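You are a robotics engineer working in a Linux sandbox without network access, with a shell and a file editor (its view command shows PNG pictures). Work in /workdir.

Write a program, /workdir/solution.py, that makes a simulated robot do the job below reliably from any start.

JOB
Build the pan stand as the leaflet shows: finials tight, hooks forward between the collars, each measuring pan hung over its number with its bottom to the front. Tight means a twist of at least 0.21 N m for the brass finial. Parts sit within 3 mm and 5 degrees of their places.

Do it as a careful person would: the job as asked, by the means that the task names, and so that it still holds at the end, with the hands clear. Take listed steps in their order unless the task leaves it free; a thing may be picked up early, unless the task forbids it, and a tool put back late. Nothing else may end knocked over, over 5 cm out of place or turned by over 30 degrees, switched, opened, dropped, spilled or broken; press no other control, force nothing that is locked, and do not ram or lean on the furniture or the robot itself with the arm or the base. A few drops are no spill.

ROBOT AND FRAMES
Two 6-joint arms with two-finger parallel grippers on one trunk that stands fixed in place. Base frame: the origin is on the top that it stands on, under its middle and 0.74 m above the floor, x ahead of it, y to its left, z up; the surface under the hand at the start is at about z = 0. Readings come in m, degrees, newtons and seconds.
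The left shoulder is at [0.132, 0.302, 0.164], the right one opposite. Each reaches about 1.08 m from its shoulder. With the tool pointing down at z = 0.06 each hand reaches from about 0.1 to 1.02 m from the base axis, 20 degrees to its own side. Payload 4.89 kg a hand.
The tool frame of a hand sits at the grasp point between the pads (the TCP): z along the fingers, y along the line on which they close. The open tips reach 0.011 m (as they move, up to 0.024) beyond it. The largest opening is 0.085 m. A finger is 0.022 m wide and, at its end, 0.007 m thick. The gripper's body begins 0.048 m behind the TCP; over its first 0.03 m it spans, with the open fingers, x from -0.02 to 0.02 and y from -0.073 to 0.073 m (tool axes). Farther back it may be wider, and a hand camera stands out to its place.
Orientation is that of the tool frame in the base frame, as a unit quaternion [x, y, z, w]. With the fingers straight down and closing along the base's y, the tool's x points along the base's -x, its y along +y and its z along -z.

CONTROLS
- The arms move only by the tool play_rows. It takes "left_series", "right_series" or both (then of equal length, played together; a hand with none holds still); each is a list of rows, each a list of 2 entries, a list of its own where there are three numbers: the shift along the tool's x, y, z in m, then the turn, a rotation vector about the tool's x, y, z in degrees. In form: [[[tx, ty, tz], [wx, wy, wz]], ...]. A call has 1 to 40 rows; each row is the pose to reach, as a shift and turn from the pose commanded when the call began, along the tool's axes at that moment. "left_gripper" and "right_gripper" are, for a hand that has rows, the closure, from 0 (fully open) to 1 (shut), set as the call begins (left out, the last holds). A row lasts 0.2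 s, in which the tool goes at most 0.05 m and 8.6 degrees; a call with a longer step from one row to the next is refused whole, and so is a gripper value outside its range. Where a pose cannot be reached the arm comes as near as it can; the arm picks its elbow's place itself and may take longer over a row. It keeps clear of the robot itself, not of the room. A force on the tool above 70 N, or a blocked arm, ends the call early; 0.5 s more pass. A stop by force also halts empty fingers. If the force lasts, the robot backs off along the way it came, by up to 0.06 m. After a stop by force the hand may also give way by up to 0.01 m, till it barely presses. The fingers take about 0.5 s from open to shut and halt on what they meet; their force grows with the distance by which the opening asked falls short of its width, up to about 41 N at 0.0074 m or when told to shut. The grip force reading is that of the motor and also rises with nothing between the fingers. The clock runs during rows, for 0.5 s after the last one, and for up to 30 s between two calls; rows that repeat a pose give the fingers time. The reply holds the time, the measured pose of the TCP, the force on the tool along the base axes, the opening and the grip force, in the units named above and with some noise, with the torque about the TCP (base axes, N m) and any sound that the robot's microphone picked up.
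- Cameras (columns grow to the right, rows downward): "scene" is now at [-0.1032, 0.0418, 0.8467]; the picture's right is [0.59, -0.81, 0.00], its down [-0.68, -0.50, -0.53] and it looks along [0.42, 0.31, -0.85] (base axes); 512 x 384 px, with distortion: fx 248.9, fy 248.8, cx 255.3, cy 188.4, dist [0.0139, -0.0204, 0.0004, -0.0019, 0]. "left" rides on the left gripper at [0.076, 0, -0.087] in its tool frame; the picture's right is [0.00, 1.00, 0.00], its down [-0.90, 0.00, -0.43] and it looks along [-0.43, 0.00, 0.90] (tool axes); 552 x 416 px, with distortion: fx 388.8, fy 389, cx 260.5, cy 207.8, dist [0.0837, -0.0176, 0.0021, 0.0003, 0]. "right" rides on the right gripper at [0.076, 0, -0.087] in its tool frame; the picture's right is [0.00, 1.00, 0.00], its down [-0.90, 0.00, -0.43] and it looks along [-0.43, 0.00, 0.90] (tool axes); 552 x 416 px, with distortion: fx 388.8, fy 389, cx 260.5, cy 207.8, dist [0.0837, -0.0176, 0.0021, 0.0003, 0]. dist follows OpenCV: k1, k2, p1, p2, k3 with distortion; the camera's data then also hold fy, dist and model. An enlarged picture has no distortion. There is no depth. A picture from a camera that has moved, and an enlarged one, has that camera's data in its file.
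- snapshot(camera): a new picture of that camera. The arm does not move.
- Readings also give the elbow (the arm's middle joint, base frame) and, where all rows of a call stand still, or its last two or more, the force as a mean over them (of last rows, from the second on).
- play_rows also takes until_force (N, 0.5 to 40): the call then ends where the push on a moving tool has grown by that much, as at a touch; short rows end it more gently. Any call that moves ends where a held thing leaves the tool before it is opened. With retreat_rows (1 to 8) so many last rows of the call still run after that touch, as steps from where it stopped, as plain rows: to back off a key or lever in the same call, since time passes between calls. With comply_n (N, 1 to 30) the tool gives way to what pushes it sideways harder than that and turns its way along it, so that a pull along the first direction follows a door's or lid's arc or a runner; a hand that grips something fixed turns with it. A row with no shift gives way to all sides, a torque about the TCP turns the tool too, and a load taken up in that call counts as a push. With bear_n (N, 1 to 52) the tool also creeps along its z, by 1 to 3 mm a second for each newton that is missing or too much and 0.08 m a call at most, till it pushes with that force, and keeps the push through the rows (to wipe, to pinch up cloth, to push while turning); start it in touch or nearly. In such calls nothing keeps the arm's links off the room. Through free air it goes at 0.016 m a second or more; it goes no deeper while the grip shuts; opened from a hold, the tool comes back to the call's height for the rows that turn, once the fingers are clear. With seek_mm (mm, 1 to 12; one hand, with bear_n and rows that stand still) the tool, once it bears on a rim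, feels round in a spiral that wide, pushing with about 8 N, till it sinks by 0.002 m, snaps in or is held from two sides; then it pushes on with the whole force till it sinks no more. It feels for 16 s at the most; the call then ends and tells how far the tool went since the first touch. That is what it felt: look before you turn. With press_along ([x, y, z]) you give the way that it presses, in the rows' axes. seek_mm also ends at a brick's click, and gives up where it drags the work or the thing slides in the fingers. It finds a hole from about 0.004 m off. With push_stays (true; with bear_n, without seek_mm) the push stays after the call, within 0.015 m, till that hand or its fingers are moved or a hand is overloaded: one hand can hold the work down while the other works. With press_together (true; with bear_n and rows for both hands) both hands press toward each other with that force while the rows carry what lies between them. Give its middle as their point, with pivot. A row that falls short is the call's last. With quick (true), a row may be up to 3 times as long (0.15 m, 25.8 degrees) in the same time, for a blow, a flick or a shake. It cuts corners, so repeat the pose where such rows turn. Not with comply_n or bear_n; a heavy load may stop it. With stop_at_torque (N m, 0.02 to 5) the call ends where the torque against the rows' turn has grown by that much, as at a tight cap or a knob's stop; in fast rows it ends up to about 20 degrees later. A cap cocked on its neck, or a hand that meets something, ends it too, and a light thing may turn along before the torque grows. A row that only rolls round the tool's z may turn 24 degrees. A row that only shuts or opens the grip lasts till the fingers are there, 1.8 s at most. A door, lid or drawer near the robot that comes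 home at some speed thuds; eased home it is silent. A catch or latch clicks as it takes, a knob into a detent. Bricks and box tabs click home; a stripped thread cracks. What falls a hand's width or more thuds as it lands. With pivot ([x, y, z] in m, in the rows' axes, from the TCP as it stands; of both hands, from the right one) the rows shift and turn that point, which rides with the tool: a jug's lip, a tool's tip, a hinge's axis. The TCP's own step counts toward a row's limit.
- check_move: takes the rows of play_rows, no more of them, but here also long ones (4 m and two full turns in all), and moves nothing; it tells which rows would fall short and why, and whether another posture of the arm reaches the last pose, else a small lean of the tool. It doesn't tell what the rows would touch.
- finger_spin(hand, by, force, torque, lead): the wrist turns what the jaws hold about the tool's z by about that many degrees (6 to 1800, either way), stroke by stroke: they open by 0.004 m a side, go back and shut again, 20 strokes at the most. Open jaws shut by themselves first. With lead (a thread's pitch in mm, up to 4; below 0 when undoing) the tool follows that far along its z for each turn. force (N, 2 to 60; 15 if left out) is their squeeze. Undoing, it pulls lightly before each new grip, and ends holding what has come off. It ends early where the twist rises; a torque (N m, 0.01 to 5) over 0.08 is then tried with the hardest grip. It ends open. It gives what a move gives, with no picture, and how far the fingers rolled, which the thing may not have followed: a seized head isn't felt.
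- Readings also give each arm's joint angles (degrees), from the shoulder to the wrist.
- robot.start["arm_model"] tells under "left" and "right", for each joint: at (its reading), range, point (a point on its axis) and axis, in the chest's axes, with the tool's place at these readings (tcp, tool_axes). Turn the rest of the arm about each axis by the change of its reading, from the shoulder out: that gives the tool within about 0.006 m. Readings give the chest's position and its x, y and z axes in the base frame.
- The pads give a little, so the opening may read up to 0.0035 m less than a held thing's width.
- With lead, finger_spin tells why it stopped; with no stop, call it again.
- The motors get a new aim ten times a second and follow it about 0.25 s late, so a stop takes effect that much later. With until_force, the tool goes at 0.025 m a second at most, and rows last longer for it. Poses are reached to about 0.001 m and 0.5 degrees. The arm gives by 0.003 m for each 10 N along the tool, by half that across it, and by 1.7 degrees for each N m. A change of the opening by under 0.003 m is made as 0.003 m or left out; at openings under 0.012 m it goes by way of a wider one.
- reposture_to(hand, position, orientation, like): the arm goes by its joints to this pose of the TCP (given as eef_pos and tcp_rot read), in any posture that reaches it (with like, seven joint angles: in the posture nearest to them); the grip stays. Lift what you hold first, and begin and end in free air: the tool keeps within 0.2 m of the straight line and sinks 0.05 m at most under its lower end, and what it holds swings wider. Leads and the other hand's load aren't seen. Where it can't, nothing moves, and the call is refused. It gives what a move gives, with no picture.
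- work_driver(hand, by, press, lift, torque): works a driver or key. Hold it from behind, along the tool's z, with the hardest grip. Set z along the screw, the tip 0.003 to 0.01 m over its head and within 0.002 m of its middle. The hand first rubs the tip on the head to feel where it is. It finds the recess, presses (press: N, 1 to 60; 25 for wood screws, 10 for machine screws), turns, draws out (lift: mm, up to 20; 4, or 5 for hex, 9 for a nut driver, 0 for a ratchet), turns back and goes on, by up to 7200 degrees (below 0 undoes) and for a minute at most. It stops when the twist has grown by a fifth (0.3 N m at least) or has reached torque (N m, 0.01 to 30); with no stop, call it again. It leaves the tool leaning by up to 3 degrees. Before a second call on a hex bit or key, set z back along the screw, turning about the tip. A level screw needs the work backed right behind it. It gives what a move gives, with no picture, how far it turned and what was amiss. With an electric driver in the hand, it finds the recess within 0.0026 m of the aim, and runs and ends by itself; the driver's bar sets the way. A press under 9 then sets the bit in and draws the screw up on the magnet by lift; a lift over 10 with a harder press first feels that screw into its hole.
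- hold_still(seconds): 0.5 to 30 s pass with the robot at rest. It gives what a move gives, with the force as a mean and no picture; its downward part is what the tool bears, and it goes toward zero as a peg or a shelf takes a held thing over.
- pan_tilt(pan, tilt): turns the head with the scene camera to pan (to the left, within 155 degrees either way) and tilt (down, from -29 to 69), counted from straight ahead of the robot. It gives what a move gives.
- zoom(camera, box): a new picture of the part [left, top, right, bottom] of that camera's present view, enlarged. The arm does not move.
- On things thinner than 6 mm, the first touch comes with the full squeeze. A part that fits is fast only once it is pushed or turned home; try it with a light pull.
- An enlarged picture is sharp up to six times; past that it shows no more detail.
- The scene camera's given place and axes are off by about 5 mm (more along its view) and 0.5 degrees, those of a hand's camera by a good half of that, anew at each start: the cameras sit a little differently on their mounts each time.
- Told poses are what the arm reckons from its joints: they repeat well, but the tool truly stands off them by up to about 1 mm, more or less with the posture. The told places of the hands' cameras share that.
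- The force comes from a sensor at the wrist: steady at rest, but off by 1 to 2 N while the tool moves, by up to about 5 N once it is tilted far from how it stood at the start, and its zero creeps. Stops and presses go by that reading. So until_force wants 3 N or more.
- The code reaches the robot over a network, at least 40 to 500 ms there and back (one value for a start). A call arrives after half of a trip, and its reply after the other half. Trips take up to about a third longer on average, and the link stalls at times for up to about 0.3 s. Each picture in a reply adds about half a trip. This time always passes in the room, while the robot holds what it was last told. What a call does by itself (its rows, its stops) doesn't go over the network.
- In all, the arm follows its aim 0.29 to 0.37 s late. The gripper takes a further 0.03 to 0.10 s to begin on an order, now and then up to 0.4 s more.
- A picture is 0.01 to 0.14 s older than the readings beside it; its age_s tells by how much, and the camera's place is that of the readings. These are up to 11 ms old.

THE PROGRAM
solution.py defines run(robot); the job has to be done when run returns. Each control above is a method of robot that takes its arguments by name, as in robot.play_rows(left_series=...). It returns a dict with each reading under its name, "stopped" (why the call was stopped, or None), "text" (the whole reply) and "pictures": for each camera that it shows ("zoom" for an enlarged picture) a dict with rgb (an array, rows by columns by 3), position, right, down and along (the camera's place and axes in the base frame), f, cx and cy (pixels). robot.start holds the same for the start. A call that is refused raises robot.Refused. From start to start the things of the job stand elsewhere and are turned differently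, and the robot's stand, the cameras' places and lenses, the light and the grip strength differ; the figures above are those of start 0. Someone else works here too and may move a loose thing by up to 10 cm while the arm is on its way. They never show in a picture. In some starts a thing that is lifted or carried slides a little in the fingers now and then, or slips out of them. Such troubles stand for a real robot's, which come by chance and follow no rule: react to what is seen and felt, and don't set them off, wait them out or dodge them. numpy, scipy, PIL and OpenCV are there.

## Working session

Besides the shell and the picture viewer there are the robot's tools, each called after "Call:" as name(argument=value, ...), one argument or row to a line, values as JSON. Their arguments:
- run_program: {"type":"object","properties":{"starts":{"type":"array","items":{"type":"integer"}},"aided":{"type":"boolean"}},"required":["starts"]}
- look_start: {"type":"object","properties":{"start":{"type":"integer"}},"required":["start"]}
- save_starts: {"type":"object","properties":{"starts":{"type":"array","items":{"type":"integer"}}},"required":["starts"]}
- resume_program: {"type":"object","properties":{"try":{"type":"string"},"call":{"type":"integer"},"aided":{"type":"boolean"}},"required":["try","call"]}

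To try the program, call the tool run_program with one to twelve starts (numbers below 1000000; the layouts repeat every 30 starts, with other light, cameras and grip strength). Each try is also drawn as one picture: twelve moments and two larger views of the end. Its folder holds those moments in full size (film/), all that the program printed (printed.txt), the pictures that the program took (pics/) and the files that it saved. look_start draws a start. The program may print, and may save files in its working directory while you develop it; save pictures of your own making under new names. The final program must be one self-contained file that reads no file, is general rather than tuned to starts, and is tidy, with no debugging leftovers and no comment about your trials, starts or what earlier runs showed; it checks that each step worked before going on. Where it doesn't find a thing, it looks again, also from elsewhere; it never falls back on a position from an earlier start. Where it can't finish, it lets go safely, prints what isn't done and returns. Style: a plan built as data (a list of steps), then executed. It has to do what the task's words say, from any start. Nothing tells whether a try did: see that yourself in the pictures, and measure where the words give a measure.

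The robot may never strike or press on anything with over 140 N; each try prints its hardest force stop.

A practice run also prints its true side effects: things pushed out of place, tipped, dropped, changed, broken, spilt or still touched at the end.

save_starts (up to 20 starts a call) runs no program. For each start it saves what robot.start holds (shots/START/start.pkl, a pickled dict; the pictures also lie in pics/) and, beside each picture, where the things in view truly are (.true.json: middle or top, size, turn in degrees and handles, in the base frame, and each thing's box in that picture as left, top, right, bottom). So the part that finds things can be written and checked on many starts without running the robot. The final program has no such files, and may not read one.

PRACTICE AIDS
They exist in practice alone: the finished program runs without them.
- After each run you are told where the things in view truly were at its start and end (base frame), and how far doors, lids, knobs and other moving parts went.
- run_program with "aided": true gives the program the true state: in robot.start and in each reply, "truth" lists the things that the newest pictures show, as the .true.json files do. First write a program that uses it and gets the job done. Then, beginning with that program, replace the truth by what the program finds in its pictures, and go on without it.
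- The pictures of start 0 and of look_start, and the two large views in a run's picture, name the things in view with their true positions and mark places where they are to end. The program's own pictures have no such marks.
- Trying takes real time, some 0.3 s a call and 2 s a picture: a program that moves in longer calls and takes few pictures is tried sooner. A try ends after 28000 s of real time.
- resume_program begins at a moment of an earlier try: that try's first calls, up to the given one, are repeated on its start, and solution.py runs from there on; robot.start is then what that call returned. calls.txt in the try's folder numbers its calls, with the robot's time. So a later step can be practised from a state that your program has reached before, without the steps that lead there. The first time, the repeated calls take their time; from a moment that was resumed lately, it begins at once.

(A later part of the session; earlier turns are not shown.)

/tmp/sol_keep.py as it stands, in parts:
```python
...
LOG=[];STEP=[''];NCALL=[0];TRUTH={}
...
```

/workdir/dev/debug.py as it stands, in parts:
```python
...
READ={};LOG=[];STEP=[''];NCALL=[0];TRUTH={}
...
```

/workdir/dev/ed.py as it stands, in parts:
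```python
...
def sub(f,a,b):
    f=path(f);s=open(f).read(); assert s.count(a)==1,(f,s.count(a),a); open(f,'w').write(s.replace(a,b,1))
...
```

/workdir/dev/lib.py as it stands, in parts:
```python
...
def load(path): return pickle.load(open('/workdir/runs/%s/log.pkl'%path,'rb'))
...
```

```bash
cd /workdir; cat src/80_job.py
```

```text
# ---------------------------------------------------------------- the steps

SWAY = (4, 3, 0, 0, 0, 0.7)
TIGHT = 0.3
PITCH = 1.25
PECKS = sorted((0.0012 * np.array([i + j / 2, 0.866 * j, 0]) for i in range(-3, 4) for j in range(-3, 4) if abs(i + j) < 4),
               key=lambda offset: round(np.hypot(offset[0], 1.05 * offset[1]), 5))


def grips_from(points, yaws, tilts, openings):
    return [(Pose(point, down(yaw, tilt)), opening)
            for tilt in tilts for yaw in yaws for point in points for opening in openings]


def apart(first, here, second, there):
    """The gap, seen from above, between the main bodies of two parts at two poses; below 0 they overlap."""
    bodies = [(part.solids()[0].half[:2], pose.levelled()) for part, pose in ((first, here), (second, there))]
    gaps = []
    for (size, pose), (other_size, other) in (bodies, bodies[::-1]):
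        seen = pose.inv() @ other
        gaps += list(np.abs(seen.p[:2]) - np.abs(seen.R[:2, :2]) @ other_size - size)
    return max(gaps)


class Builder(Handler):

    def stand(self, foot):
        """The finished stand's posts and rail, on a foot."""
        solids = [block([-10, y - 10, 0], [10, y + 10, 245]) for y in SOCKETS] + [block([-10, -172, 222], [12, 172, 238])]
        return [solid.placed(foot) for solid in solids]

    def choose_site(self):
        """Where the foot has to stand for the arm to get at all of the stand. If need be, the rail's board gives way."""
        kin, here = self.hand.kin, self.foot.pose
        boards = [self.parts[name] for name in ('rail board', 'hook board', 'pan board')]
        tools = [Pose([0, y, z], down(0)) for y in (-0.16, -0.1, 0, 0.1, 0.16) for z in (0.26, 0.3)]
        sweep = [kin.solve(Pose(kin.points[0] + turn(Z, a) @ [0.45, 0, 0.13], down(a))) for a in range(-40, 70, 6)]

        def arm_room(foot):
            q = [kin.solve(foot @ tool) for tool in tools]
            if any(angles is None for angles in q):
                return -1
            return min(kin.clearance(q, self.fixtures).min(), kin.clearance(sweep, self.stand(foot)).min(), 0.025)

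        def merit(foot):
            shift = max(np.linalg.norm((foot @ [0, y, 0] - here @ [0, y, 0]) * [1, 5, 0]) for y in (-0.16, 0.16))
            gaps = np.minimum([apart(self.foot, foot, board, board.pose) for board in boards], 0.008)
            return arm_room(foot) + gaps @ [regard, 2, 2] - 0.03 * shift

        self.site = here
        for regard in (2, 0.15):
            for scale in (2, 2, 1, 1, 0.5, 0.5):
                steps = itertools.product((0, 0.015, -0.015), (0, 0.006, -0.006), (0, 2, -2))
                self.site = max((flat(self.site.p + scale * np.array([x, y, 0]), self.site.yaw + scale * yaw)
                                 for x, y, yaw in steps), key=merit)
            if arm_room(self.site) > 0.016:
                break

    def clear_site(self):
        """Moves the rail's board a little and lays the rail on it, if they are where the foot has to go."""
        board, rail = self.parts['rail board'], self.rail
        if rail.pose is None:
            self.lay_rail()
        if apart(self.foot, self.site, board, board.pose) < 0.004:
            steps = sorted(itertools.product(np.arange(0, 0.036, 0.005), range(-21, 22, 3)), key=lambda s: np.hypot(s[0] / 0.05, s[1] / 30))
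            goal = max((flat(board.pose.p + x * X, board.pose.yaw + yaw) for x, yaw in steps),
                       key=lambda goal: min(apart(self.foot, self.site, board, goal), 0.01))
            if np.abs((board.pose.inv() @ rail.pose @ [[0, -0.07, 0], [0, 0.07, 0]])[:, 0]).max() > 0.02:
                self.study_rail()
                self.lay_rail()
            rail.rest(board, board.pose.inv() @ rail.pose)
            grips = grips_from([[0, y, 0.0205] for y in (0, -0.03, 0.03)], (90, -90), [0], [FULL_OPENING])
            self.drag(board, grips, 0.066, lambda: goal)
            rail.rest(None, rail.pose)
            self.search(rail)
        if apart(self.foot, self.site, rail, rail.pose) < 0.012:
            self.study_rail()
            self.lay_rail()

    def lay_rail(self):
        """Lays the rail on its board."""
        rail, board = self.rail, self.parts['rail board']
        self.look_round()
        for _ in range(4):
            if rail.pose is None:
                self.locate(rail)
            if np.abs((board.pose.inv() @ rail.pose @ [[0, -0.07, 0], [0, 0.07, 0]])[:, 0]).max() < 0.004:
                return
            self.rearrange(rail, lambda pose: True)
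        raise Trouble('the rail is not on its board')

    def slide_foot(self, free):
        """Draws the foot to its site by those of its sockets that are empty."""
        foot = self.foot

        def goal():
            socket, other, there = foot.pose @ [0, y, 0], foot.pose @ [0, -y, 0], self.site @ [0, y, 0]
            swing = np.degrees(np.arctan2(np.cross(socket - other, there - other)[2], (socket - other) @ (there - other)))
            return foot.pose.turned(Z, swing, socket).shifted((there - socket) * [1, 1, 0])

        for _ in range(5):
            off = {y: np.linalg.norm((self.site @ [0, y, 0] - foot.pose @ [0, y, 0]) * [1, 0.5, 0]) for y in free}
            for y in sorted(free, key=lambda y: -off[y]):
                grips = grips_from([[0.002, y, 0.054]], [0], (30, 36, 24, 42), [0.05])
                if off[y] > 0.006 and self.choose(foot, grips):
                    break
            else:
                return
            self.drag(foot, grips, 0.028, goal)

    def insert(self, seat, rim, force):
        """Lowers the held part into a seat. Where it stands on the rim, it is lifted and tried a little aside."""
        for offset in PECKS[:7]:
            self.put(seat.shifted(offset + (rim + 0.004) * Z), until_force=force)
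            if self.lower(seat.shifted(offset), force) < 0.004:
                return
            self.put(seat.shifted(offset + (rim + 0.004) * Z))
        self.put(seat.shifted((rim + 0.03) * Z))
        raise Trouble('the %s does not go into its place' % self.held.name)

    def set_post(self, name, y):
        """Stands a post in the socket at y along the foot."""
        post, foot = self.parts[name], self.foot
        seat = Pose([0, y, FLOOR])
        grips = grips_from([[0, 0, 0.187]], [0], (25, 31, 19, 37), [0.04])
        grips += [(Pose([0, 0, 0.118], down(0, tilt)) @ Pose([0, 0, -back]), 0.034) for back in (0.022, 0.025) for tilt in (60, 52, 68)]
        self.take(post, lambda: grips, 0.016, [foot.pose @ seat, foot.pose @ seat.shifted(0.075 * Z)], lift=0.075)
        over = foot.pose @ seat.shifted(0.07 * Z)
        views = self.inspect([over @ Pose([0.012, -0.2 * y, 0.004]), over], (3, 3, 0.3, 3),
                             [[-0.045, -0.045, -0.03], [0.045, 0.045, 0]], (0.008, 0.016, 0.024, 0.032, 0.04))
        foot.pose = fit(views, FOOT_MARKS, foot.pose, [2, 2, 0, 0, 0, 0.5])
        self.insert(foot.pose @ seat, 0.026, 15)
        self.let_go(0.04)
        self.confirm(post, foot, seat)

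    def confirm(self, part, base, seat, slack=None, point=(0, 0, 0)):
        """Makes sure that a part, or a point of it, has stayed where it was let go."""
        for lean in (None, 30, 50):
            part.rest(base, seat)
            view = self.look() if lean is None else self.look_from(
                camera_over(part.pose.p + part.top * Z, 0.2, lean, side) for side in (0, -45, 45))
            if view and self.refit(part, [view], slack, point) and np.linalg.norm(part.local @ point - seat @ point) < 0.006:
                return
        part.lose()
        raise Trouble('the %s has not stayed in its place' % part.name)

    def study_rail(self):
        """Finds out how the rail is rolled; afterwards its z runs along the holes."""
        rail = self.rail
        yaw = wrap(rail.pose.yaw, 180)
        views = []
        for leans in ((0, 8, 16), (32, 40, -30)):
            view = self.look_from(camera_over(rail.pose.p, 0.33, lean, yaw, yaw) for lean in leans)
            if view:
                ends = [rail.pose @ [[-0.04, y - 0.05, 0], [0.04, y + 0.05, 0]] for y in (-0.14, 0.14)]
                views += [view] + [self.look(end) for end in ends]
        pose = fit(views, BAR, flat(rail.pose.p, yaw), (6, 6, 6, 2, 18, 2), spreads=(1, 0.5, 0.2, 0, 0))
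        rolls = [pose, pose.nudged([0, 0, 0, 0, -90, 0])]
        holes = [support(views, HOLES, pose) for pose in rolls]
        print('   rail', round(support(views, BAR, pose), 2), pose, holes)
        if support(views, BAR, pose) < rail.enough or max(holes) < 1.5 * min(holes):
            rail.origin = rail.pose
            rail.lose()
            raise Trouble('the holes of the rail are not to be made out')
        rail.pose = rolls[int(np.argmax(holes))]

    def rail_grips(self):
        side = Pose(R=turn(Y, 90 * (self.rail.pose.R[2, 0] > 0.7)))
        grips = grips_from([[0, 0, 0.0178], [0, 0, 0.02]], (90, -90), (15, 25, 0, -15, 35), (0.032, 0.025))
        return [(side @ grip, opening) for grip, opening in grips]

    def find_stud(self, post):
        """Measures how a post leans and returns the tip of its stud."""
        top = post.pose @ [0, 0, 0.21]
        view = self.look_from(Pose(top + [x, 0, 0.06], down(0, tilt)) for x, tilt in ((0.025, 25), (0.04, 30), (0.06, 35)))
        post.rest(self.foot, Pose([0, np.copysign(0.16, post.local.p[1]), FLOOR]))
        if view:
            views = [view, self.look(top + [[-0.02, -0.02, 0], [0.02, 0.02, 0]])]
            view.screens = views[1].screens = view.screens + (self.rail.solids() if self.rail.base else [])
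            if self.refit(post, views, (0.2, 0.2, 0, 1, 1, 1)):
                return post.pose @ [0, 0, 0.222]
        raise Trouble('the %s is not in its socket' % post.name)

    def set_rail(self):
        """Lowers the rail onto the studs. If an end comes down on a tip, the rail tips over to the other end, whose
        post has play enough to follow while the first end is tried a little aside."""
        hand, rail, foot = self.hand, self.rail, self.foot
        posts = [self.parts['post 1'], self.parts['post 2']]
        seat = foot.pose @ Pose([0, 0, FLOOR + 0.207])
        over = seat.shifted(0.045 * Z)
        if self.held is not rail:
            for post in posts:
                self.find_stud(post)
            if rail.pose is None:
                self.lay_rail()
            self.study_rail()
        self.take(rail, self.rail_grips, 0.014, [seat, over], slack=(8, 8, 1, 0.15, 0.15, 0.4))
        self.inspect([over @ Pose([0.015, 0.01, 0.005]), over], (3, 1.5, 0.3, 1.5))
        a, b = (post.pose @ [0, 0, 0.222] for post in posts)
        level = flat([*(a + b)[:2] / 2, seat.p[2]], np.degrees(np.arctan2(a[0] - b[0], b[1] - a[1])))
        pose, axis, height = level, level.R[:, 0], 0.026
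        for offset in PECKS:
            self.put(pose.shifted(offset + height * Z))
            idle = hand.torque
            stopped = pose is level and self.put(pose.shifted(offset + 0.014 * Z), 0.015, until_force=7)
            tipping = (hand.torque - idle) @ axis
            short = 0.022 if stopped else self.lower(pose.shifted(offset), 8)
            print('   peck', offset * 1000, round(tipping, 2), round(short * 1000, 1), hand.force)
            if short < 0.005:
                break
            if short < 0.016 and pose is level:
                pose = level.turned(axis, 3.5 * np.sign(tipping))
                self.put(pose.shifted(offset + (short + 0.001) * Z))
            height = short + 0.005
            self.put(pose.shifted(offset + height * Z))
        else:
            self.put(pose.shifted(0.045 * Z))
            raise Trouble('the rail does not go onto the studs')
        if offset.any():
            self.put(level.shifted(0.003 * Z), 0.01)
            self.lower(level, 8)
        self.let_go(0.03)
        self.confirm(rail, foot, foot.pose.inv() @ seat, SWAY)

    def start_finial(self, finial, post, grips):
        """Sets a finial on the tip of a stud."""
        if self.held is not finial:
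            self.find_stud(post)
        tip = flat(post.pose @ [0, 0, 0.222])
        over = tip.shifted(0.014 * Z)
        self.take(finial, lambda: grips, 0.028, [tip.shifted(-0.008 * Z), tip.shifted(0.03 * Z)])
        self.inspect([over @ Pose([0.025, 0.012, 0.005]), over], (3, 1.5, 0.3, 0.5), [[-0.025, -0.025, 0], [0.025, 0.025, 0.02]])
        self.put(tip.shifted(0.004 * Z), until_force=5)
        short = self.lower(tip.shifted(-0.002 * Z), 5)
        print('   short', short, self.hand.force)
        if abs(short) > 0.004:
            self.put(over)
            raise Trouble('the %s does not meet its stud' % finial.name)

    def spin(self, by):
        """Turns what is between the fingers along the thread and tells whether it has become tight."""
        hand = self.hand
        reply = hand.read(self.robot.finger_spin(hand='left', by=by, force=15, torque=TIGHT, lead=float(np.copysign(PITCH, by))))
        hand.aim = hand.pose
        return 'twist' in (reply['stopped'] or '')

    def set_finial(self, name, post):
        """Screws a finial down on a stud."""
        hand, finial, post = self.hand, self.parts[name], self.parts[post]
        grips = grips_from([[0, 0, 0.0262]], (0, 45, -45, 90, -90), [0], [0.05])
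        seat = Pose([0, 0, 0.214])
        if finial.base is post:
            self.reach(finial, lambda: grips, slack=(2, 2, 1, 0, 0, 0))
        else:
            self.start_finial(finial, post, grips)
        home = self.foot.pose @ (post.local.p + seat.p + grips[0][0].p)
        for _ in range(6):
            tight = self.spin(1200)
            print('   spun', hand.pose.p - home, hand.force)
            if tight or hand.pose.p[2] < home[2] - 0.005:
                break
            hand.line(Pose([*home[:2], hand.aim.p[2]], hand.aim.R), 0.02)
        if tight and hand.pose.p[2] > home[2] + 0.003:
            self.spin(-1800)
            tight = False
        self.let_go(0.045, 0.04)
        self.confirm(finial, post, seat, (2, 2, 3, 0, 0, 0))
        if not tight:
            raise Trouble('the %s is not tight' % name)

    def set_hook(self, y):
        """Lowers a hook between two collars. It is held by the fingers' corners, which fit between them too."""
        rail, seat = self.rail, Pose([0, y, 0.0092])
        grips = [(Pose(R=down(yaw, tilt)) @ Pose([0.0022, 0, -0.0165]), 0.032) for tilt in (35, 28) for yaw in (90, -90)]
        goals = [rail.pose @ seat, rail.pose @ seat.shifted(0.04 * Z)]
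        spare = sorted((hook for hook in self.hooks[::-1] if hook.base is not rail), key=lambda hook: hook.pose is not None)
        hook = self.held or next((hook for hook in spare if hook.pose is None or self.choose(hook, grips, goals, [rail])), spare[0])
        self.take(hook, lambda: grips, 0.019, goals, [rail], lift=0.04)
        over = rail.pose @ seat.shifted([0.002, 0, 0.034])
        views = self.inspect([over @ Pose([0.018, 0.01, 0.004]), over], None, [[-0.025, -0.02, 0], [0.04, 0.02, -0.05]])
        if not self.refit(rail, views, SWAY):
            raise Trouble('the rail is not to be seen under the hook')
        self.set_down(rail.pose @ seat)
        self.let_go(0.032)
        self.refit(rail, [self.look()], SWAY)
        self.confirm(hook, rail, seat, (1, 3, 2, 1, 2, 2))

    def find_pans(self):
        for name in PANS:
            if self.parts[name].pose is None:
                self.search(self.parts[name], self.parts['pan board'].pose.p, (0.26, 0.22))

    def hang_pan(self, name, y):
        hand, pan, rail = self.hand, self.parts[name], self.rail
        hook = next((hook for hook in self.hooks if hook.base is rail and abs(hook.local.p[1] - y) < 0.01), None)
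        if hook is None:
            raise Trouble('there is no hook for it')
        radius, depth = np.array(PANS[name]) / 1000
        ring = np.array([radius + HANDLE / 1000, 0, 0.0015 - depth])
        low, tip = WIRE[2:] / 1000
        way = unit(tip - low)

        def hung(point, lean):
            R = turn(Y, -lean) @ np.array([Z, -Y, X]).T
            return hook.pose @ Pose(point - R @ ring, R)

        if self.held is not pan:
            view = self.look_from(camera_over(hook.pose @ low, 0.17, lean, rail.pose.yaw, rail.pose.yaw) for lean in (45, 55, 35))
            views = view and [view, self.look(hook.pose @ [[0, -0.04, 0.01], [0.04, 0.04, -0.055]])]
            if not (view and self.refit(rail, views, SWAY) and self.refit(hook, views, (0.3, 2, 0.3, 1, 2, 2))):
                raise Trouble('the %s is not to be seen on the rail' % hook.name)
            print('   seen', hook.local)
        grips = [(Pose([0, 0, 0.015 - depth], down(yaw, tilt)) @ Pose((0.007 - finger_tip(2 * radius)) * Z), 2 * radius + 0.018)
                 for tilt in (12, 0, 24, -12) for yaw in (150, -150, 130, -130, 170, -170, 110, -110)]
        self.take(pan, lambda: grips, 2 * radius,
                  [hung(tip + 0.02 * way, 12), hung(low, -8)], [hook])
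        print('   width', hand.opening)
        before = hung(tip + 0.015 * way, 12)
        self.inspect([before.shifted([0.025, 0.012, 0.012]), before], (3, 2, 1.5, 3),
                     ring + [[-0.03, -0.03, 0], [0.03, 0.03, 0]])
        threading = [hung(tip + 0.005 * way, 12), hung(tip - 0.008 * way, 12), hung(low + 0.001 * way, 5), hung(low, -8)]
        seat = hung(low - 0.004 * Z, -8)
        passed = list(itertools.takewhile(lambda pose: not self.put(pose, 0.02, until_force=5), threading))
        short = self.lower(seat, 4) if len(passed) > 2 else 1
        print('   short', short, hand.force)
        if abs(short) > 0.0035:
            for pose in passed[::-1] + [before]:
                self.put(pose, 0.02)
            raise Trouble('the ring of the %s does not go over the wire' % name)
        self.let_go(2 * radius + 0.014)
        self.confirm(pan, hook, hook.pose.inv() @ hung(low - [0.0035, 0, 0.0035], -370 * depth), (2, 2, 2, 3, 4, 4), ring)


def attempt(builder, name, step, *arguments):
    try:
        step(*arguments)
        return True
    except (Trouble, builder.robot.Refused) as trouble:
        print('%s: %s' % (name, trouble))
        if isinstance(trouble, Slipped):
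            builder.forget()
        return False


def execute(builder, plan):
    """Tries each step up to six times; after every second try, what is still held is put back."""
    undone = []
    for k, (name, needed, *action) in enumerate(plan):
        for count in range(6):
            if attempt(builder, name, *action):
                break
            if builder.held and count % 2:
                attempt(builder, 'putting back', builder.put_back)
        else:
            undone += [name for name, *_ in plan[k:None if needed else k + 1]]
            if needed:
                break
    print('Not done: ' + ', '.join(undone) if undone else 'The pan stand is built.')


def run(robot):
    builder = Builder(robot)
    look = ('looking round', False, builder.look_round)
    # Each step: its name, whether all that follow depend on it, the action and its arguments.
    plan = [('clearing the way', True, builder.park_right_arm),
            ('finding the wall', True, builder.find_wall),
            ('finding the parts', True, builder.survey),
            ('calibrating the camera', True, builder.calibrate),
            ('choosing a site', True, builder.choose_site),
            ('clearing the site', True, builder.clear_site),
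            ('foot', True, builder.slide_foot, (-0.16, 0.16)), look,
            ('post 1', True, builder.set_post, 'post 1', -0.16),
            ('foot', True, builder.slide_foot, (0.16,)), look,
            ('post 2', True, builder.set_post, 'post 2', 0.16), look,
            ('rail', True, builder.set_rail), look,
            ('finial 1', False, builder.set_finial, 'finial 1', 'post 1'),
            ('finial 2', False, builder.set_finial, 'finial 2', 'post 2'), look]
    plan += [('hook %d' % k, False, builder.set_hook, y / 1000) for k, y in enumerate(SEATS, 1)]
    plan += [('finding the pans', False, builder.find_pans), look]
    plan += [(name, False, builder.hang_pan, name, y / 1000) for name, y in zip(PANS, SEATS)]
    execute(builder, plan)
```

```bash
cd /workdir/dev; cat debug.py dropstat.py mk.py lib.py pairs.py notes.sh ed.py
```

```text
# ---- dev only
import pickle,time,traceback
np.set_printoptions(precision=4,suppress=True,linewidth=200)
READ={};LOG=[];STEP=[''];NCALL=[0];TRUTH={}
_fit,_score,_look=fit,Part.score,Bench.look
def _plain(shape): return [(s.kind,s.pose.p,s.pose.R,s.half,s.drawn) for s in shape]
def look(self,at=None):
    v=_look(self,at);v.n=len(LOG)
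    LOG.append(dict(step=STEP[0],call=NCALL[0],rgb=cv2.imencode('.png',v.rgb)[1],pose=(v.pose.p,v.pose.R),tool=(v.tool.p,v.tool.R),f=v.f,centre=v.centre,dist=v.dist,opening=self.hand.opening,fits=[],held=self.held and self.held.name,grip=self.grip and (self.grip.p.copy(),self.grip.R),
      parts={n:(p.pose.p,p.pose.R) for n,p in self.parts.items() if p.pose is not None}))
    return v
Bench.look=look
def fit(views,shape,pose,*a,**k):
    out=_fit(views,shape,pose,*a,**k)
    for v in views:
        if hasattr(v,'n') and len(LOG[v.n]['fits'])<12: LOG[v.n]['fits'].append((_plain(shape),(pose.p,pose.R),(out.p,out.R),_plain(v.screens)))
    return out
_refit,_spot=Bench.refit,Bench.spot
def refit(self,part,views,*a,**k):
    before=part.pose;S=[]
    def sc(s,vs,p): r=_score(s,vs,p);S.append((r,p));return r
    Part.score=sc;ok=_refit(self,part,views,*a,**k);Part.score=_score
    print('   refit',part.name,[v.n for v in views],'%.2f'%S[0][0],'' if ok else 'FAILED',before.inv()@S[0][1]);return ok
def spot(self,part,views,*a,**k):
    S=[]
    def sc(s,vs,p): r=_score(s,vs,p);S.append(r);return r
    Part.score=sc;ok=_spot(self,part,views,*a,**k);Part.score=_score
    print('   spot',part.name,[v.n for v in views],np.round(sorted(S)[::-1][:3],2),part.pose if ok else 'FAILED');return ok
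Bench.refit,Bench.spot=refit,spot
_study=Finder.study
def study(self,part,point):
    n=len(LOG);t=time.time();s,p=_study(self,part,point)
    for e in LOG[n:]: e['fits']=[(_plain(part.shape),(p.p,p.R),(p.p,p.R),[])];e['study']=(part.name,point)
    print('   study',part.name,np.round(point*1000),list(range(n,len(LOG))),'%.2f'%s,p,'up',np.round(p.R[2],2));return s,p
Finder.study=study
_inspect=Handler.inspect
def inspect(self,*a,**k):
    before=self.grip;S=[]
    def sc(s,vs,p): r=_score(s,vs,p);S.append(r);return r
    Part.score=sc
    try: return _inspect(self,*a,**k)
    finally:
        Part.score=_score;print('   inspect',len(LOG)-1,np.round(S,2),self.grip and before.inv()@self.grip)
Handler.inspect=inspect
class Spy:
    def __init__(s,r): s.r=r;s.start=r.start;s.Refused=r.Refused;s.clock=0
    def __getattr__(s,n):
        def call(**k):
            NCALL[0]+=1;r=getattr(s.r,n)(**k);s.clock=r.get('clock',s.clock);READ.update({k:v for k,v in r.items() if k.startswith(('left_','right_'))})
            t=r['text'].split('clock')[0].strip() if n not in('snapshot','zoom') else ''
            if r.get('stopped') or n in('finger_spin',) or 'seek_mm' in k or any(w in r['text'] for w in('leant','out of reach','sound','heard','click','thud')): print('   #%d %s'%(NCALL[0],n),'|',brief(r['text']))
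            return r
        return call
def brief(t):
    return ' '.join(l for l in t.split('\n') if not l.startswith(('left_','right_','chest','head','clock','left joints','right joints')))[:500].replace('the force on the tool changed by as much as was asked; the commanded pose now lies on the row\'s line, as far along as the tool got','touch')
PARKED={'right_eef_pos':[0.48,-0.45,0.33],'right_tcp_rot':[0,1,0,0],'right_joint angles':[-22.6,-12.6,0,103.6,91,90,-22.6],'right_opening':0.0853,'right_wrist_force':[0,0,0],'right_torque':[0,0,0]}
_run=run;_execute=globals().get('execute')
def run(robot):
    t0=time.time();spy=Spy(robot)
    if RESUME: spy.start={'left_torque':[0,0,0],**PARKED,**RESUME['start'],**RESUME['reply'],'pictures':{'left':RESUME['lens']}}
    START[0]=spy.start;READ.update({k:v for k,v in spy.start.items() if k.startswith(('left_','right_'))})
    import sys,io
    out=sys.stdout;sys.stdout=buf=io.StringIO()
    try: _run(spy)
    except Exception: print(traceback.format_exc())
    sys.stdout=out;open('notes.txt','w').write(buf.getvalue());print(STEP[0],'|',buf.getvalue().strip().split('\n')[-1][:200])
    print('END clock %.0f real %.0f calls %d pics %d'%(spy.clock,time.time()-t0,NCALL[0],len(LOG)))
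    pickle.dump(LOG,open('log.pkl','wb'))
def _state(b):
    P=lambda p:None if p is None else (p.p,p.R)
    d={k:P(v) for k,v in vars(b).items() if isinstance(v,Pose)}
    other={k:v for k,v in vars(b).items() if isinstance(v,(int,float,str,bool,np.floating))}
    return dict(poses=d,other=other,parts={n:P(p.pose) for n,p in b.parts.items()},bases={n:p.base and p.base.name for n,p in b.parts.items()},origins={n:P(p.origin) for n,p in b.parts.items()},before=[LOG[v.n] for v in b.before] if KEEP[0] else [],fixtures=_plain(b.fixtures),aim=P(b.hand.aim),held=b.held and b.held.name,
      start={k:v for k,v in START[0].items() if k in('arm_model','chest position')},lens={k:(np.zeros((416,552,3),np.uint8) if k=='rgb' else v) for k,v in START[0]['pictures']['left'].items()},
      reply=dict(READ),call=NCALL[0])
_forget=Handler.forget;STOP=[False];KEEP=[False]
def forget(b):
    print('   SLIP',b.held.name,'hand',b.hand.pose,'part',b.hand.pose@b.grip,'from',b.held.origin)
    _forget(b);KEEP[0]=True;STATES[100+len([k for k in STATES if k>99])]=dict(_state(b),index=INDEX[0],name='slip');KEEP[0]=False;pickle.dump(STATES,open('states.pkl','wb'))
    if STOP[0]: raise SystemExit
Handler.forget=forget;INDEX=[0]
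START=[None];RESUME=None;UNTIL=None;STATES={}
def execute(b,plan):
    first=0
    if RESUME:
        first=RESUME['index'];NCALL[0]=RESUME['call']
        for k,v in RESUME['poses'].items(): setattr(b,k,Pose(*v))
        for k,v in RESUME['other'].items(): setattr(b,k,v)
        for k,v in RESUME['parts'].items(): b.parts[k].pose=v and Pose(*v)
        for k,v in RESUME['bases'].items():
            if v: b.parts[k].rest(b.parts[v],b.parts[v].pose.inv()@b.parts[k].pose)
        for k,v in RESUME.get('origins',{}).items(): b.parts[k].origin=v and Pose(*v)
        for e in RESUME.get('before',[]):
            R=e['pose'][1];v=View(dict(rgb=cv2.imdecode(e['rgb'],1),position=e['pose'][0],right=R[:,0],down=R[:,1],along=R[:,2],f=e['f'][0],fy=e['f'][1],cx=e['centre'][0],cy=e['centre'][1],dist=e['dist']));v.tool=Pose(*e['tool']);v.n=len(LOG);LOG.append(e);b.before.append(v)
        b.fixtures=[Solid(k,Pose(p,R),h,d) for k,p,R,h,d in RESUME['fixtures']];b.hand.aim=Pose(*RESUME['aim']);b.idle=b.other.solids()
        if RESUME['held']: b.hold(b.parts[RESUME['held']],b.grip)
    def wrapped(index,name,step):
        def f(*args):
            if index not in STATES: STATES[index]=dict(_state(b),index=index,name=name);pickle.dump(STATES,open('states.pkl','wb'))
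            if UNTIL is not None and index>=UNTIL: raise SystemExit
            INDEX[0]=index;STEP[0]=name;print('== %d %s #%d t=%.0f'%(index,name,NCALL[0],b.robot.clock))
            step(*args)
            if 'site' in name: print('   foot',b.foot.pose,'site',b.site,'wall',b.wall,'mount',CAMERA.inv()@b.mount)
        return f
    plan=[(name,need,wrapped(k,name,step),*args) for k,(name,need,step,*args) in enumerate(plan)][first:]
    try:
        if _execute: _execute(b,plan)
        else:
            for name,step,*args in plan: step(*args)
        STATES[first+len(plan)]=dict(_state(b),index=first+len(plan),name='end');pickle.dump(STATES,open('states.pkl','wb'))
    except SystemExit: pass

# dev only: lets parts fall on their way, to practise the recovery
import pickle
_play0=Hand.play;ARM=[None];DICE=[None];FALLEN=set();KINDS=('fini','hook','ml p');SHARE=0.5
def play(self,poses,opening=None,**o):
    if ARM[0] is not None and self.load is not None and len(poses)>8 and not o:
        if ARM[0]<len(poses)-2:
            k=int(ARM[0])+1;ARM[0]=None;rest=(poses[k:]+[poses[-1]]*8)[:8]
            _play0(self,poses[:k]);_play0(self,rest[:2],opening=min(self.opening+0.008,FULL_OPENING));_play0(self,rest[2:5],opening=0)
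        else: ARM[0]=max(ARM[0]-len(poses),0)
    return _play0(self,poses,opening,**o)
Hand.play=play
_take0=Handler.take
def take(b,part,*a,**k):
    _take0(b,part,*a,**k);ARM[0]=None
    if DICE[0] is None: DICE[0]=np.random.default_rng(int(abs(b.hand.pose.p[0])*1e6))
    if any(k in part.name for k in KINDS) and STEP[0] not in FALLEN:
        FALLEN.add(STEP[0])
        if DICE[0].uniform()<SHARE: ARM[0]=DICE[0].uniform(0,65)
Handler.take=take
import sys,glob,pickle,base64,zlib,ast,os
# usage: mk.py [from=RUN:INDEX] [until=N] [extra.py] [final]
o=dict(a.split('=') for a in sys.argv[1:] if '=' in a)
s=''.join(open(f).read() for f in sorted(glob.glob('/workdir/src/[0-9]*.py')))
if 'final' not in sys.argv:
    s+=''.join(open(a).read() for a in sys.argv[1:] if a.endswith('.py'))
    s+=open('/workdir/dev/debug.py').read()
if 'from' in o:
    run,k=o['from'].split(':');run=sorted(glob.glob('/workdir/runs/%s*'%run))[-1]
    st=pickle.load(open(run+'/states.pkl','rb'))[int(k)]
    s+='import base64,zlib\nRESUME=pickle.loads(zlib.decompress(base64.b64decode(%r)))\n'%base64.b64encode(zlib.compress(pickle.dumps(st)))
    print('resume',os.path.basename(run),'call',st['call'],st['name'])
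if 'until' in o: s+='UNTIL=%s\n'%o['until']
ast.parse(s);open('/workdir/solution.py','w').write(s)
import sys,pickle,glob,time,os
sys.path.insert(0,'/workdir/dev')
from mont import mont
for f in sorted(glob.glob('/workdir/src/[0-9]*.py')): exec(compile(open(f).read(),f,'exec'))
np.set_printoptions(precision=3,suppress=True,linewidth=200)
def pic(r): return list(r['pictures'].values())[0]
def overlay(view,items,scale=1,crop=None):
    im=cv2.resize(view.rgb,None,fx=scale,fy=scale,interpolation=cv2.INTER_CUBIC).copy()
    allp=[]
    for shape,pose in items:
        pts,px,n,_=view.edges(shape,pose)
        if not len(px): continue
        w=agreement(view,shape,pose)[:,1]**2
        allp.append(px)
        for p,ww in zip(px,w):
            q=np.round((p+0.5)*scale-0.5).astype(int)
            cv2.rectangle(im,tuple(q-(scale>1)*0),tuple(q+1),(0,255,255) if ww>0.15 else (255,0,255),-1)
    if crop and allp:
        c=(np.vstack(allp).min(0)+np.vstack(allp).max(0))/2*scale
        w,h=crop; x=int(np.clip(c[0]-w/2,0,max(im.shape[1]-w,0)));y=int(np.clip(c[1]-h/2,0,max(im.shape[0]-h,0)))
        im=im[y:y+h,x:x+w]
    return im
def matches(view, shape, pose, blur):
    rows, pixels, normals,_ = view.edges(shape, pose)
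    if not len(rows):
        return rows, pixels, normals, np.zeros(0)
    offsets, clear = view.steps(pixels, normals, 2.5 * blur)
    weight = clear ** 2 * np.exp(-0.5 * (offsets / blur) ** 2)
    best = np.arange(len(rows)), weight.argmax(1)
    return rows, pixels + offsets[best][:, None] * normals, normals, weight[best]
def dimfit(groups,par,free,blurs=(5,3,2,1.5,1,1,1),prior=3.0):
    """groups: list of (views, maker(par)->(shape,pose)); par: dict; free: names. Fits by re-matching edges."""
    par=dict(par);p0=dict(par)
    for blur in blurs:
        rows=[];res=[];W=[]
        for views,maker in groups:
            shape,pose=maker(par)
            for v in views:
                eye=pose.inv()@v.pose.p
                def allpts(shape,pose,like=None):
                    eye=pose.inv()@v.pose.p
                    r=[s.edges(eye,step) for s in shape if s.drawn]
                    return r
                pts,tgt,nrm,w=matches(v,shape,pose,blur);pts=pts[:,:3]
                if not len(pts): continue
                # attach each point to its solid, in normalised solid coordinates
                step=4*min(np.linalg.norm(s.pose.p-eye) for s in shape)/v.f[0]
                own=np.zeros(len(pts),int);bd=np.full(len(pts),9.)
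                for k,s in enumerate(shape):
                    if not s.drawn: continue
                    e=s.edges(eye,step)[:,:3]
                    if not len(e): continue
                    d=np.linalg.norm(pts[:,None]-e[None],axis=2).min(1);own[d<bd]=k;bd=np.minimum(bd,d)
                loc=np.array([(shape[k].pose.inv()@p)/np.maximum(shape[k].half,1e-9) for k,p in zip(own,pts)])
                def miss(pp):
                    sh,po=maker(pp);P=np.zeros_like(pts)
                    for k in set(own): P[own==k]=sh[k].pose@(loc[own==k]*sh[k].half)
                    return ((v.project(po@P)-tgt)*nrm).sum(1)
                m=miss(par);J=np.stack([(miss({**par,n:par[n]+0.01})-m)/0.01 for n in free],1)
                rows.append(J);res.append(m);W.append(w)
        J=np.vstack(rows);m=np.concatenate(res);w=np.concatenate(W);st=np.zeros(len(free))
        cur=np.array([par[n]-p0[n] for n in free])
        for _ in range(5):
            t=w/(1+((m+J@st)/(0.5*blur))**2)/(0.5*blur)**2*0.25
            Hm=(J.T*t)@J+np.eye(len(free))/prior**2
            st=-np.linalg.solve(Hm,(J.T*t)@m+cur/prior**2)
        for n,s in zip(free,st): par[n]+=s
    sd=np.sqrt(np.diag(np.linalg.inv(Hm)))
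    return par,dict(zip(free,sd))
def show(par,sd): print('  '.join('%s=%.2f(%.2f)'%(n,par[n],sd[n]) for n in sd))
def load(path): return pickle.load(open('/workdir/runs/%s/log.pkl'%path,'rb'))
def truths(L,name):
    best=[]
    for r in L:
        t=[x for x in r.get('truth',[]) if x['name']==name]
        if len(t)>len(best): best=t
    return best
def toolof(r):
    h=r['hand'];return Pose(h['left_eef_pos'],Rotation.from_quat(h['left_tcp_rot']).as_matrix()),h['left_opening']
def mkview(r,mount=CAMERA):
    T,o=toolof(r);v=View(pic(r),T@mount,finger_screens(T,o));v.tool=T;return v
def unplain(L): return [Solid(k,Pose(p,R),h,d) for k,p,R,h,d in L]
def logview(e):
    rgb=cv2.imdecode(e['rgb'],1);R=e['pose'][1]
    v=View(dict(rgb=rgb,position=e['pose'][0],right=R[:,0],down=R[:,1],along=R[:,2],f=e['f'][0],fy=e['f'][1],cx=e['centre'][0],cy=e['centre'][1],dist=e['dist']))
    v.pose=Pose(*e['pose']);v.tool=Pose(*e['tool']);v.screens=finger_screens(v.tool,e['opening']);return v
def rundir(s):
    return s if '_' in str(s) else sorted(os.path.basename(d) for d in glob.glob('/workdir/runs/*_start%s'%s))[-1]
PARKED={'right_eef_pos':[0.48,-0.45,0.33],'right_tcp_rot':[0,1,0,0],'right_joint angles':[-22.6,-12.6,0,103.6,91,90,-22.6],'right_opening':0.0853,'right_wrist_force':[0,0,0],'right_torque':[0,0,0]}
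class Fake:
    Refused=RuntimeError
def restore(run,index):
    """A Builder with the knowledge that a run had at a step."""
    run=sorted(glob.glob('/workdir/runs/%s*'%run))[-1];S=pickle.load(open(run+'/states.pkl','rb'))[index]
    r=Fake();r.start={'left_torque':[0,0,0],**PARKED,**S['start'],**S['reply'],'pictures':{'left':S['lens']}};b=Builder(r)
    for k,v in S['poses'].items(): setattr(b,k,Pose(*v))
    for k,v in S['other'].items(): setattr(b,k,v)
    for k,v in S['parts'].items(): b.parts[k].pose=v and Pose(*v)
    for k,v in S['bases'].items():
        if v: b.parts[k].rest(b.parts[v],b.parts[v].pose.inv()@b.parts[k].pose)
    b.fixtures=unplain(S['fixtures']);b.hand.aim=Pose(*S['aim']);b.idle=b.other.solids();return b
def blame(b,tool,opening,but=()):
    q=b.hand.kin.solve(tool)
    if q is None: return 'unreachable'
    out={'self':b.hand.kin.clearance(q,[])[0]}
    for k,s in enumerate(b.fixtures+b.idle): out['fix%d'%k]=b.hand.kin.clearance(q,[s])[0]
    f=finger_balls(opening)
    for n,p in b.parts.items():
        if p.pose is not None and p not in but:
            out[n]=b.hand.kin.clearance(q,p.solids())[0]
            out['f '+n]=0.008+4*min((s.distance(tool@f[:,:3])-f[:,3]).min() for s in p.solids())
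    return ', '.join('%s %.0f'%(k,v*1000) for k,v in sorted(out.items(),key=lambda kv:kv[1])[:2] if v<0.03)
from lib import *
def rounds(run):
    """(old entries, new entries) for every repeat of the round views."""
    L=load(run);before=[];k=0
    while k<len(L):
        e=L[k]
        if e['step'].startswith('looking') or (e['step'] in('clearing the site',) and False):
            before=[]
            while k<len(L) and L[k]['step'].startswith('looking'): before.append(L[k]);k+=1
            continue
        same=lambda a,b:np.linalg.norm(a['tool'][0]-b['tool'][0])<0.002
        if before and any(same(e,b) for b in before) and not e.get('study'):
            P=[];k0=k
            while k<len(L) and any(same(L[k],b) for b in before) and not L[k].get('study'):
                P.append((next(b for b in before if same(L[k],b)),L[k]));k+=1
            if len(P)>2: yield k0,P
            continue
        k+=1
#!/bin/bash
# notes.sh RUNPREFIX [from pattern]
for d in $(ls -d /workdir/runs/$1*); do echo "--- $(basename $d)"; sed -n "/${2:-==}/,\$p" $d/notes.txt | grep -v '^  File\|^    [a-z~^][a-z~^_.]*[(. ~^]\|^       \|^Traceback' | cut -c1-${3:-220}; done
import os
def path(f): return '/workdir/'+f if '/' in f else '/workdir/src/%s.py'%f
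def sub(f,a,b):
    f=path(f);s=open(f).read(); assert s.count(a)==1,(f,s.count(a),a); open(f,'w').write(s.replace(a,b,1))
def between(f,a,b,new):
    f=path(f);s=open(f).read();i=s.index(a);j=len(s) if b is None else s.index(b,i+1);open(f,'w').write(s[:i]+new+s[j:])
```

```bash
cd /workdir; for d in runs/037* runs/038*; do echo $d $(grep END $d/printed.txt) $(grep -c SLIP $d/notes.txt) "|" $(tail -1 $d/notes.txt | cut -c1-100); done; ls runs/037_start148; ls runs | cut -c1-3 | uniq -c | tail -12; du -sh runs; df -h /workdir | tail -1
```

```text
runs/037_start138 END clock 823 real 662 calls 282 pics 96 1 | SLIP hook 2 hand [415.2 377.4 200.7] mm [ 87.31 -23.79 178.99] deg part [415.7 382. 184.7] mm [-
runs/037_start139 END clock 1064 real 818 calls 394 pics 135 0 | refit 80 ml pan [134] 0.54 [ 1.1 -0.5 0.3] mm [ 0.83 0.74 -1.44] deg
runs/037_start140 END clock 745 real 605 calls 214 pics 76 0 | Not done: hook 1, hook 2, hook 3, hook 4, finding the pans, 25 ml pan, 40 ml pan, 60 ml pan, 80 ml p
runs/037_start141 END clock 1074 real 829 calls 417 pics 150 0 | refit 80 ml pan [149] 0.52 [ 0.5 -0.5 0.9] mm [ 0.36 0.79 -0.05] deg
runs/037_start142 END clock 1108 real 837 calls 461 pics 143 0 | refit 80 ml pan [142] 0.61 [-1.3 -0.3 -3.1] mm [ 1.6 0.42 -2.64] deg
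runs/037_start143 END clock 672 real 489 calls 392 pics 150 0 | Not done: rail, finial 1, finial 2, hook 1, hook 2, hook 3, hook 4, finding the pans, 25 ml pan, 40
runs/037_start144 END clock 353 real 313 calls 184 pics 74 0 | Not done: post 2, rail, finial 1, finial 2, hook 1, hook 2, hook 3, hook 4, finding the pans, 25 ml
runs/037_start145 END clock 569 real 449 calls 178 pics 62 1 | SLIP finial 2 hand [438.4 60. 84.7] mm [179.77 0.11 180. ] deg part [438.5 60. 58.5] mm
runs/037_start146 END clock 1144 real 847 calls 405 pics 144 0 | refit 80 ml pan [143] 0.60 [2.8 0.5 2. ] mm [ 0.17 1.68 -0.94] deg
runs/037_start147 END clock 1015 real 782 calls 392 pics 136 0 | refit 80 ml pan [135] 0.57 [ 1.6 -0.2 2.5] mm [ 0.37 1.98 -0.11] deg
runs/037_start148 END clock 1078 real 802 calls 450 pics 157 0 | refit 80 ml pan [156] 0.62 [-0.8 -0.6 -1.4] mm [ 0.46 0.11 -0.18] deg
runs/037_start149 END clock 781 real 605 calls 263 pics 90 1 | SLIP hook 1 hand [413.7 462. 286.8] mm [ 89.38 -31.95 178.91] deg part [414.1 468.9 271.6] mm [-
runs/038_start150 END clock 10201 real 8235 calls 2932 pics 1025 5 | Not done: 40 ml pan, 80 ml pan
runs/038_start152 END clock 2110 real 1562 calls 721 pics 201 1 | Not done: hook 4, 80 ml pan
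runs/038_start155 END clock 5281 real 4239 calls 1893 pics 624 7 | Not done: 40 ml pan
calls.txt
film
film.png
log.pkl
notes.txt
pics
printed.txt
solution.py
states.pkl
      1 027
      1 028
      1 029
     12 030
      1 031
      1 032
      1 033
     12 034
     12 035
      6 036
     12 037
      3 038
6.5G	runs
/dev/vda        252G  8.0G   74G  10% /
```

```bash
cd /workdir; grep -h "SLIP" runs/03[0457]*/notes.txt | cut -c1-200 | head -40; grep -l "slipped" runs/03[0457]*/notes.txt; grep -h "slipped" runs/03[0457]*/notes.txt | sort | uniq -c
```

```text
   SLIP hook 4 hand [426.  401.5 269.8] mm [ 94.11 -27.42 179.92] deg part [425.7 406.3 250.8] mm [ 4.07 -0.08 -0.58] deg from [387.7 239.1  81.2] mm [ 0.01 -1.14 -0.08] deg
   SLIP finial 2 hand [421.1 630.5 254. ] mm [ 179.77    0.23 -179.89] deg part [421.2 630.4 227.8] mm [-0.23 -0.23 -0.11] deg from [476.1 133.8  12. ] mm [0. 0. 0.] deg
   SLIP hook 1 hand [393.6  23.5 174.3] mm [  89.51  -31.94 -178.6 ] deg part [393.3  30.4 159.1] mm [ 0.26  1.19 -3.05] deg from [338.8 -43.5  75. ] mm [ 0.18 -0.36 -0.03] deg
   SLIP hook 2 hand [415.2 377.4 200.7] mm [ 87.31 -23.79 178.99] deg part [415.7 382.  184.7] mm [-3.09 -0.92 -4.21] deg from [357.4 202.4  75. ] mm [-9.24 -1.8   0.02] deg
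   SLIP finial 2 hand [438.4  60.   84.7] mm [179.77   0.11 180.  ] deg part [438.5  60.   58.5] mm [-0.23 -0.11  0.  ] deg from [438.1  60.1  12. ] mm [0. 0. 0.] deg
   SLIP hook 1 hand [413.7 462.  286.8] mm [ 89.38 -31.95 178.91] deg part [414.1 468.9 271.6] mm [-1.19 -0.92 -3.04] deg from [412.3   3.3  75. ] mm [ 1.42 -0.62 -0.05] deg
runs/030_start72/notes.txt
runs/034_start105/notes.txt
runs/034_start92/notes.txt
runs/035_start114/notes.txt
runs/037_start138/notes.txt
runs/037_start145/notes.txt
runs/037_start149/notes.txt
      1 40 ml pan: what was held has slipped out of the fingers
      2 finial 2: what was held has slipped out of the fingers
      1 hook 1: what was held has slipped out of the fingers
      1 hook 3: what was held has slipped out of the fingers
      2 hook 4: what was held has slipped out of the fingers
```

```bash
cd /workdir/dev; cp -r ../src src_bak5; cat > /tmp/e.py <<'EOF'
from ed import *
sub('dev/debug.py',"            NCALL[0]+=1;r=getattr(s.r,n)(**k);s.clock=r.get('clock',s.clock);","            if time.time()-T0[0]>CAP[0]: print('   TIME CAP');raise SystemExit\n            NCALL[0]+=1;r=getattr(s.r,n)(**k);s.clock=r.get('clock',s.clock);TRUTH['now']=r.get('truth') or [];")
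sub('dev/debug.py',"READ={};LOG=[]","T0=[time.time()];CAP=[1900];READ={};LOG=[]")
sub('dev/debug.py',"    LOG.append(dict(step=STEP[0],","    LOG.append(dict(truth=TRUTH.get('now'),step=STEP[0],")
EOF
PYTHONPATH=. python3 /tmp/e.py; python3 - <<'EOF'
import json,glob
f=sorted(glob.glob('/workdir/shots/*/pics/*scene*.true.json'))[0]
print(f);d=json.load(open(f))
for t in (d if isinstance(d,list) else d.get('things',d)): print(str(t)[:230])
EOF
grep -h "wall -" /workdir/runs/037*/notes.txt | awk 'NR%2==1' | cut -c1-150
```

```text
/workdir/shots/0/pics/000_scene.true.json
{'name': 'limestone foot', 'centre': [0.297, 0.41, 0.024], 'size': [0.37, 0.12, 0.047], 'yaw': 93.0, 'tilt': 0, 'foot_top_z': [0.0, 0.047], 'box': [241, 173, 286, 218]}
{'name': 'square brass post', 'centre': [0.299, 0.012, 0.123], 'size': [0.016, 0.016, 0.222], 'yaw': 91.0, 'tilt': 0, 'foot_top_z': [0.012, 0.234], 'box': [326, 210, 348, 240]}
{'name': 'square brass post', 'centre': [0.297, 0.112, 0.123], 'size': [0.016, 0.016, 0.222], 'yaw': 91.0, 'tilt': 0, 'foot_top_z': [0.012, 0.234], 'box': [300, 192, 317, 225]}
{'name': 'collared brass rail', 'centre': [0.488, 0.47, 0.027], 'size': [0.344, 0.018, 0.018], 'yaw': -92.0, 'tilt': 0, 'foot_top_z': [0.018, 0.036], 'box': [247, 138, 288, 167]}
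{'name': 'saddle hook', 'centre': [0.414, -0.008, 0.049], 'size': [0.014, 0.049, 0.053], 'yaw': 91.0, 'tilt': 0, 'foot_top_z': [0.022, 0.075], 'box': [347, 211, 353, 219]}
{'name': 'saddle hook', 'centre': [0.413, 0.04, 0.049], 'size': [0.014, 0.049, 0.053], 'yaw': 91.0, 'tilt': 0, 'foot_top_z': [0.022, 0.075], 'box': [334, 204, 341, 212]}
{'name': 'saddle hook', 'centre': [0.412, 0.088, 0.049], 'size': [0.014, 0.049, 0.053], 'yaw': 91.0, 'tilt': 0, 'foot_top_z': [0.022, 0.075], 'box': [322, 197, 329, 205]}
{'name': 'saddle hook', 'centre': [0.411, 0.136, 0.049], 'size': [0.014, 0.049, 0.053], 'yaw': 91.0, 'tilt': 0, 'foot_top_z': [0.022, 0.075]}
{'name': 'large measuring pan', 'centre': [0.456, 0.7, 0.029], 'size': [0.058, 0.122, 0.034], 'yaw': -90.0, 'tilt': 180, 'foot_top_z': [0.012, 0.047]}
{'name': 'brass finial', 'centre': [0.494, 0.015, 0.027], 'size': [0.028, 0.027, 0.03], 'yaw': 91.0, 'tilt': 0, 'foot_top_z': [0.012, 0.042], 'box': [347, 195, 355, 202]}
{'name': 'brass finial', 'centre': [0.511, 0.099, 0.027], 'size': [0.028, 0.027, 0.03], 'yaw': 2.0, 'tilt': 0, 'foot_top_z': [0.012, 0.042], 'box': [330, 181, 337, 188]}
{'name': 'rail board', 'centre': [0.474, 0.425, 0.009], 'size': [0.376, 0.066, 0.018], 'yaw': 86.0, 'tilt': 0, 'foot_top_z': [0.0, 0.018], 'box': [247, 143, 301, 184]}
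{'name': 'hook board', 'centre': [0.398, 0.063, 0.037], 'size': [0.236, 0.276, 0.073], 'yaw': 91.0, 'tilt': 0, 'foot_top_z': [0.0, 0.073], 'box': [281, 172, 372, 260]}
{'name': 'pan board', 'centre': [0.375, 0.75, 0.006], 'size': [0.226, 0.336, 0.012], 'yaw': 90.0, 'tilt': 0, 'foot_top_z': [0.0, 0.012]}
   foot [243.5 570.    0. ] mm [1.61 0.   0.  ] deg site [303.5 567.    0. ] mm [4.61 0.   0.  ] deg wall -0.28599999999999987 mount [ 0.4  1.1 -3.3] 
   foot [288.3 413.5   0. ] mm [-8.34  0.    0.  ] deg site [363.3 410.5   0. ] mm [-3.34  0.    0.  ] deg wall -0.22999999999999982 mount [-3.6 -0.2 
   foot [299.7 565.    0. ] mm [-6.15  0.    0.  ] deg site [359.7 577.    0. ] mm [-5.15  0.    0.  ] deg wall -0.23199999999999982 mount [ 0.7 -1.1 
   foot [292.6 409.    0. ] mm [5.35 0.   0.  ] deg site [352.6 415.    0. ] mm [3.35 0.   0.  ] deg wall -0.23199999999999982 mount [ 0.8 -0.5 -0.3] 
   foot [252.5 568.7   0. ] mm [-8.29  0.    0.  ] deg site [312.5 571.7   0. ] mm [0.71 0.   0.  ] deg wall -0.28399999999999986 mount [-0.6  2.6  3.
   foot [278.7 406.3   0. ] mm [-2.26  0.    0.  ] deg site [353.7 406.3   0. ] mm [-0.26  0.    0.  ] deg wall -0.23399999999999982 mount [-1.8  0.7 
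   foot [257.6 374.7   0. ] mm [-2.13  0.    0.  ] deg site [310.1 374.7   0. ] mm [-2.13  0.    0.  ] deg wall -0.28399999999999986 mount [-1.1  0.8 
   foot [231.2 423.3   0. ] mm [4.85 0.   0.  ] deg site [313.7 426.3   0. ] mm [3.85 0.   0.  ] deg wall -0.27399999999999985 mount [-0.1 -2.8  0.1] 
   foot [223.2 471.2   0. ] mm [-1.67  0.    0.  ] deg site [313.2 471.2   0. ] mm [0.33 0.   0.  ] deg wall -0.28999999999999987 mount [-0.9  1.7 -2.
   foot [303.1 410.6   0. ] mm [-4.64  0.    0.  ] deg site [363.1 395.6   0. ] mm [-4.64  0.    0.  ] deg wall -0.22799999999999981 mount [ 0.4 -0.7 
   foot [306.7 423.5   0. ] mm [-16.32   0.     0.  ] deg site [359.2 393.5   0. ] mm [-3.32  0.    0.  ] deg wall -0.22999999999999982 mount [ 0.3  2
   foot [284.7 407.2   0. ] mm [1.2 0.  0. ] deg site [344.7 404.2   0. ] mm [-0.8  0.   0. ] deg wall -0.24199999999999983 mount [ 3.3  3.1 -0.4] mm 
```

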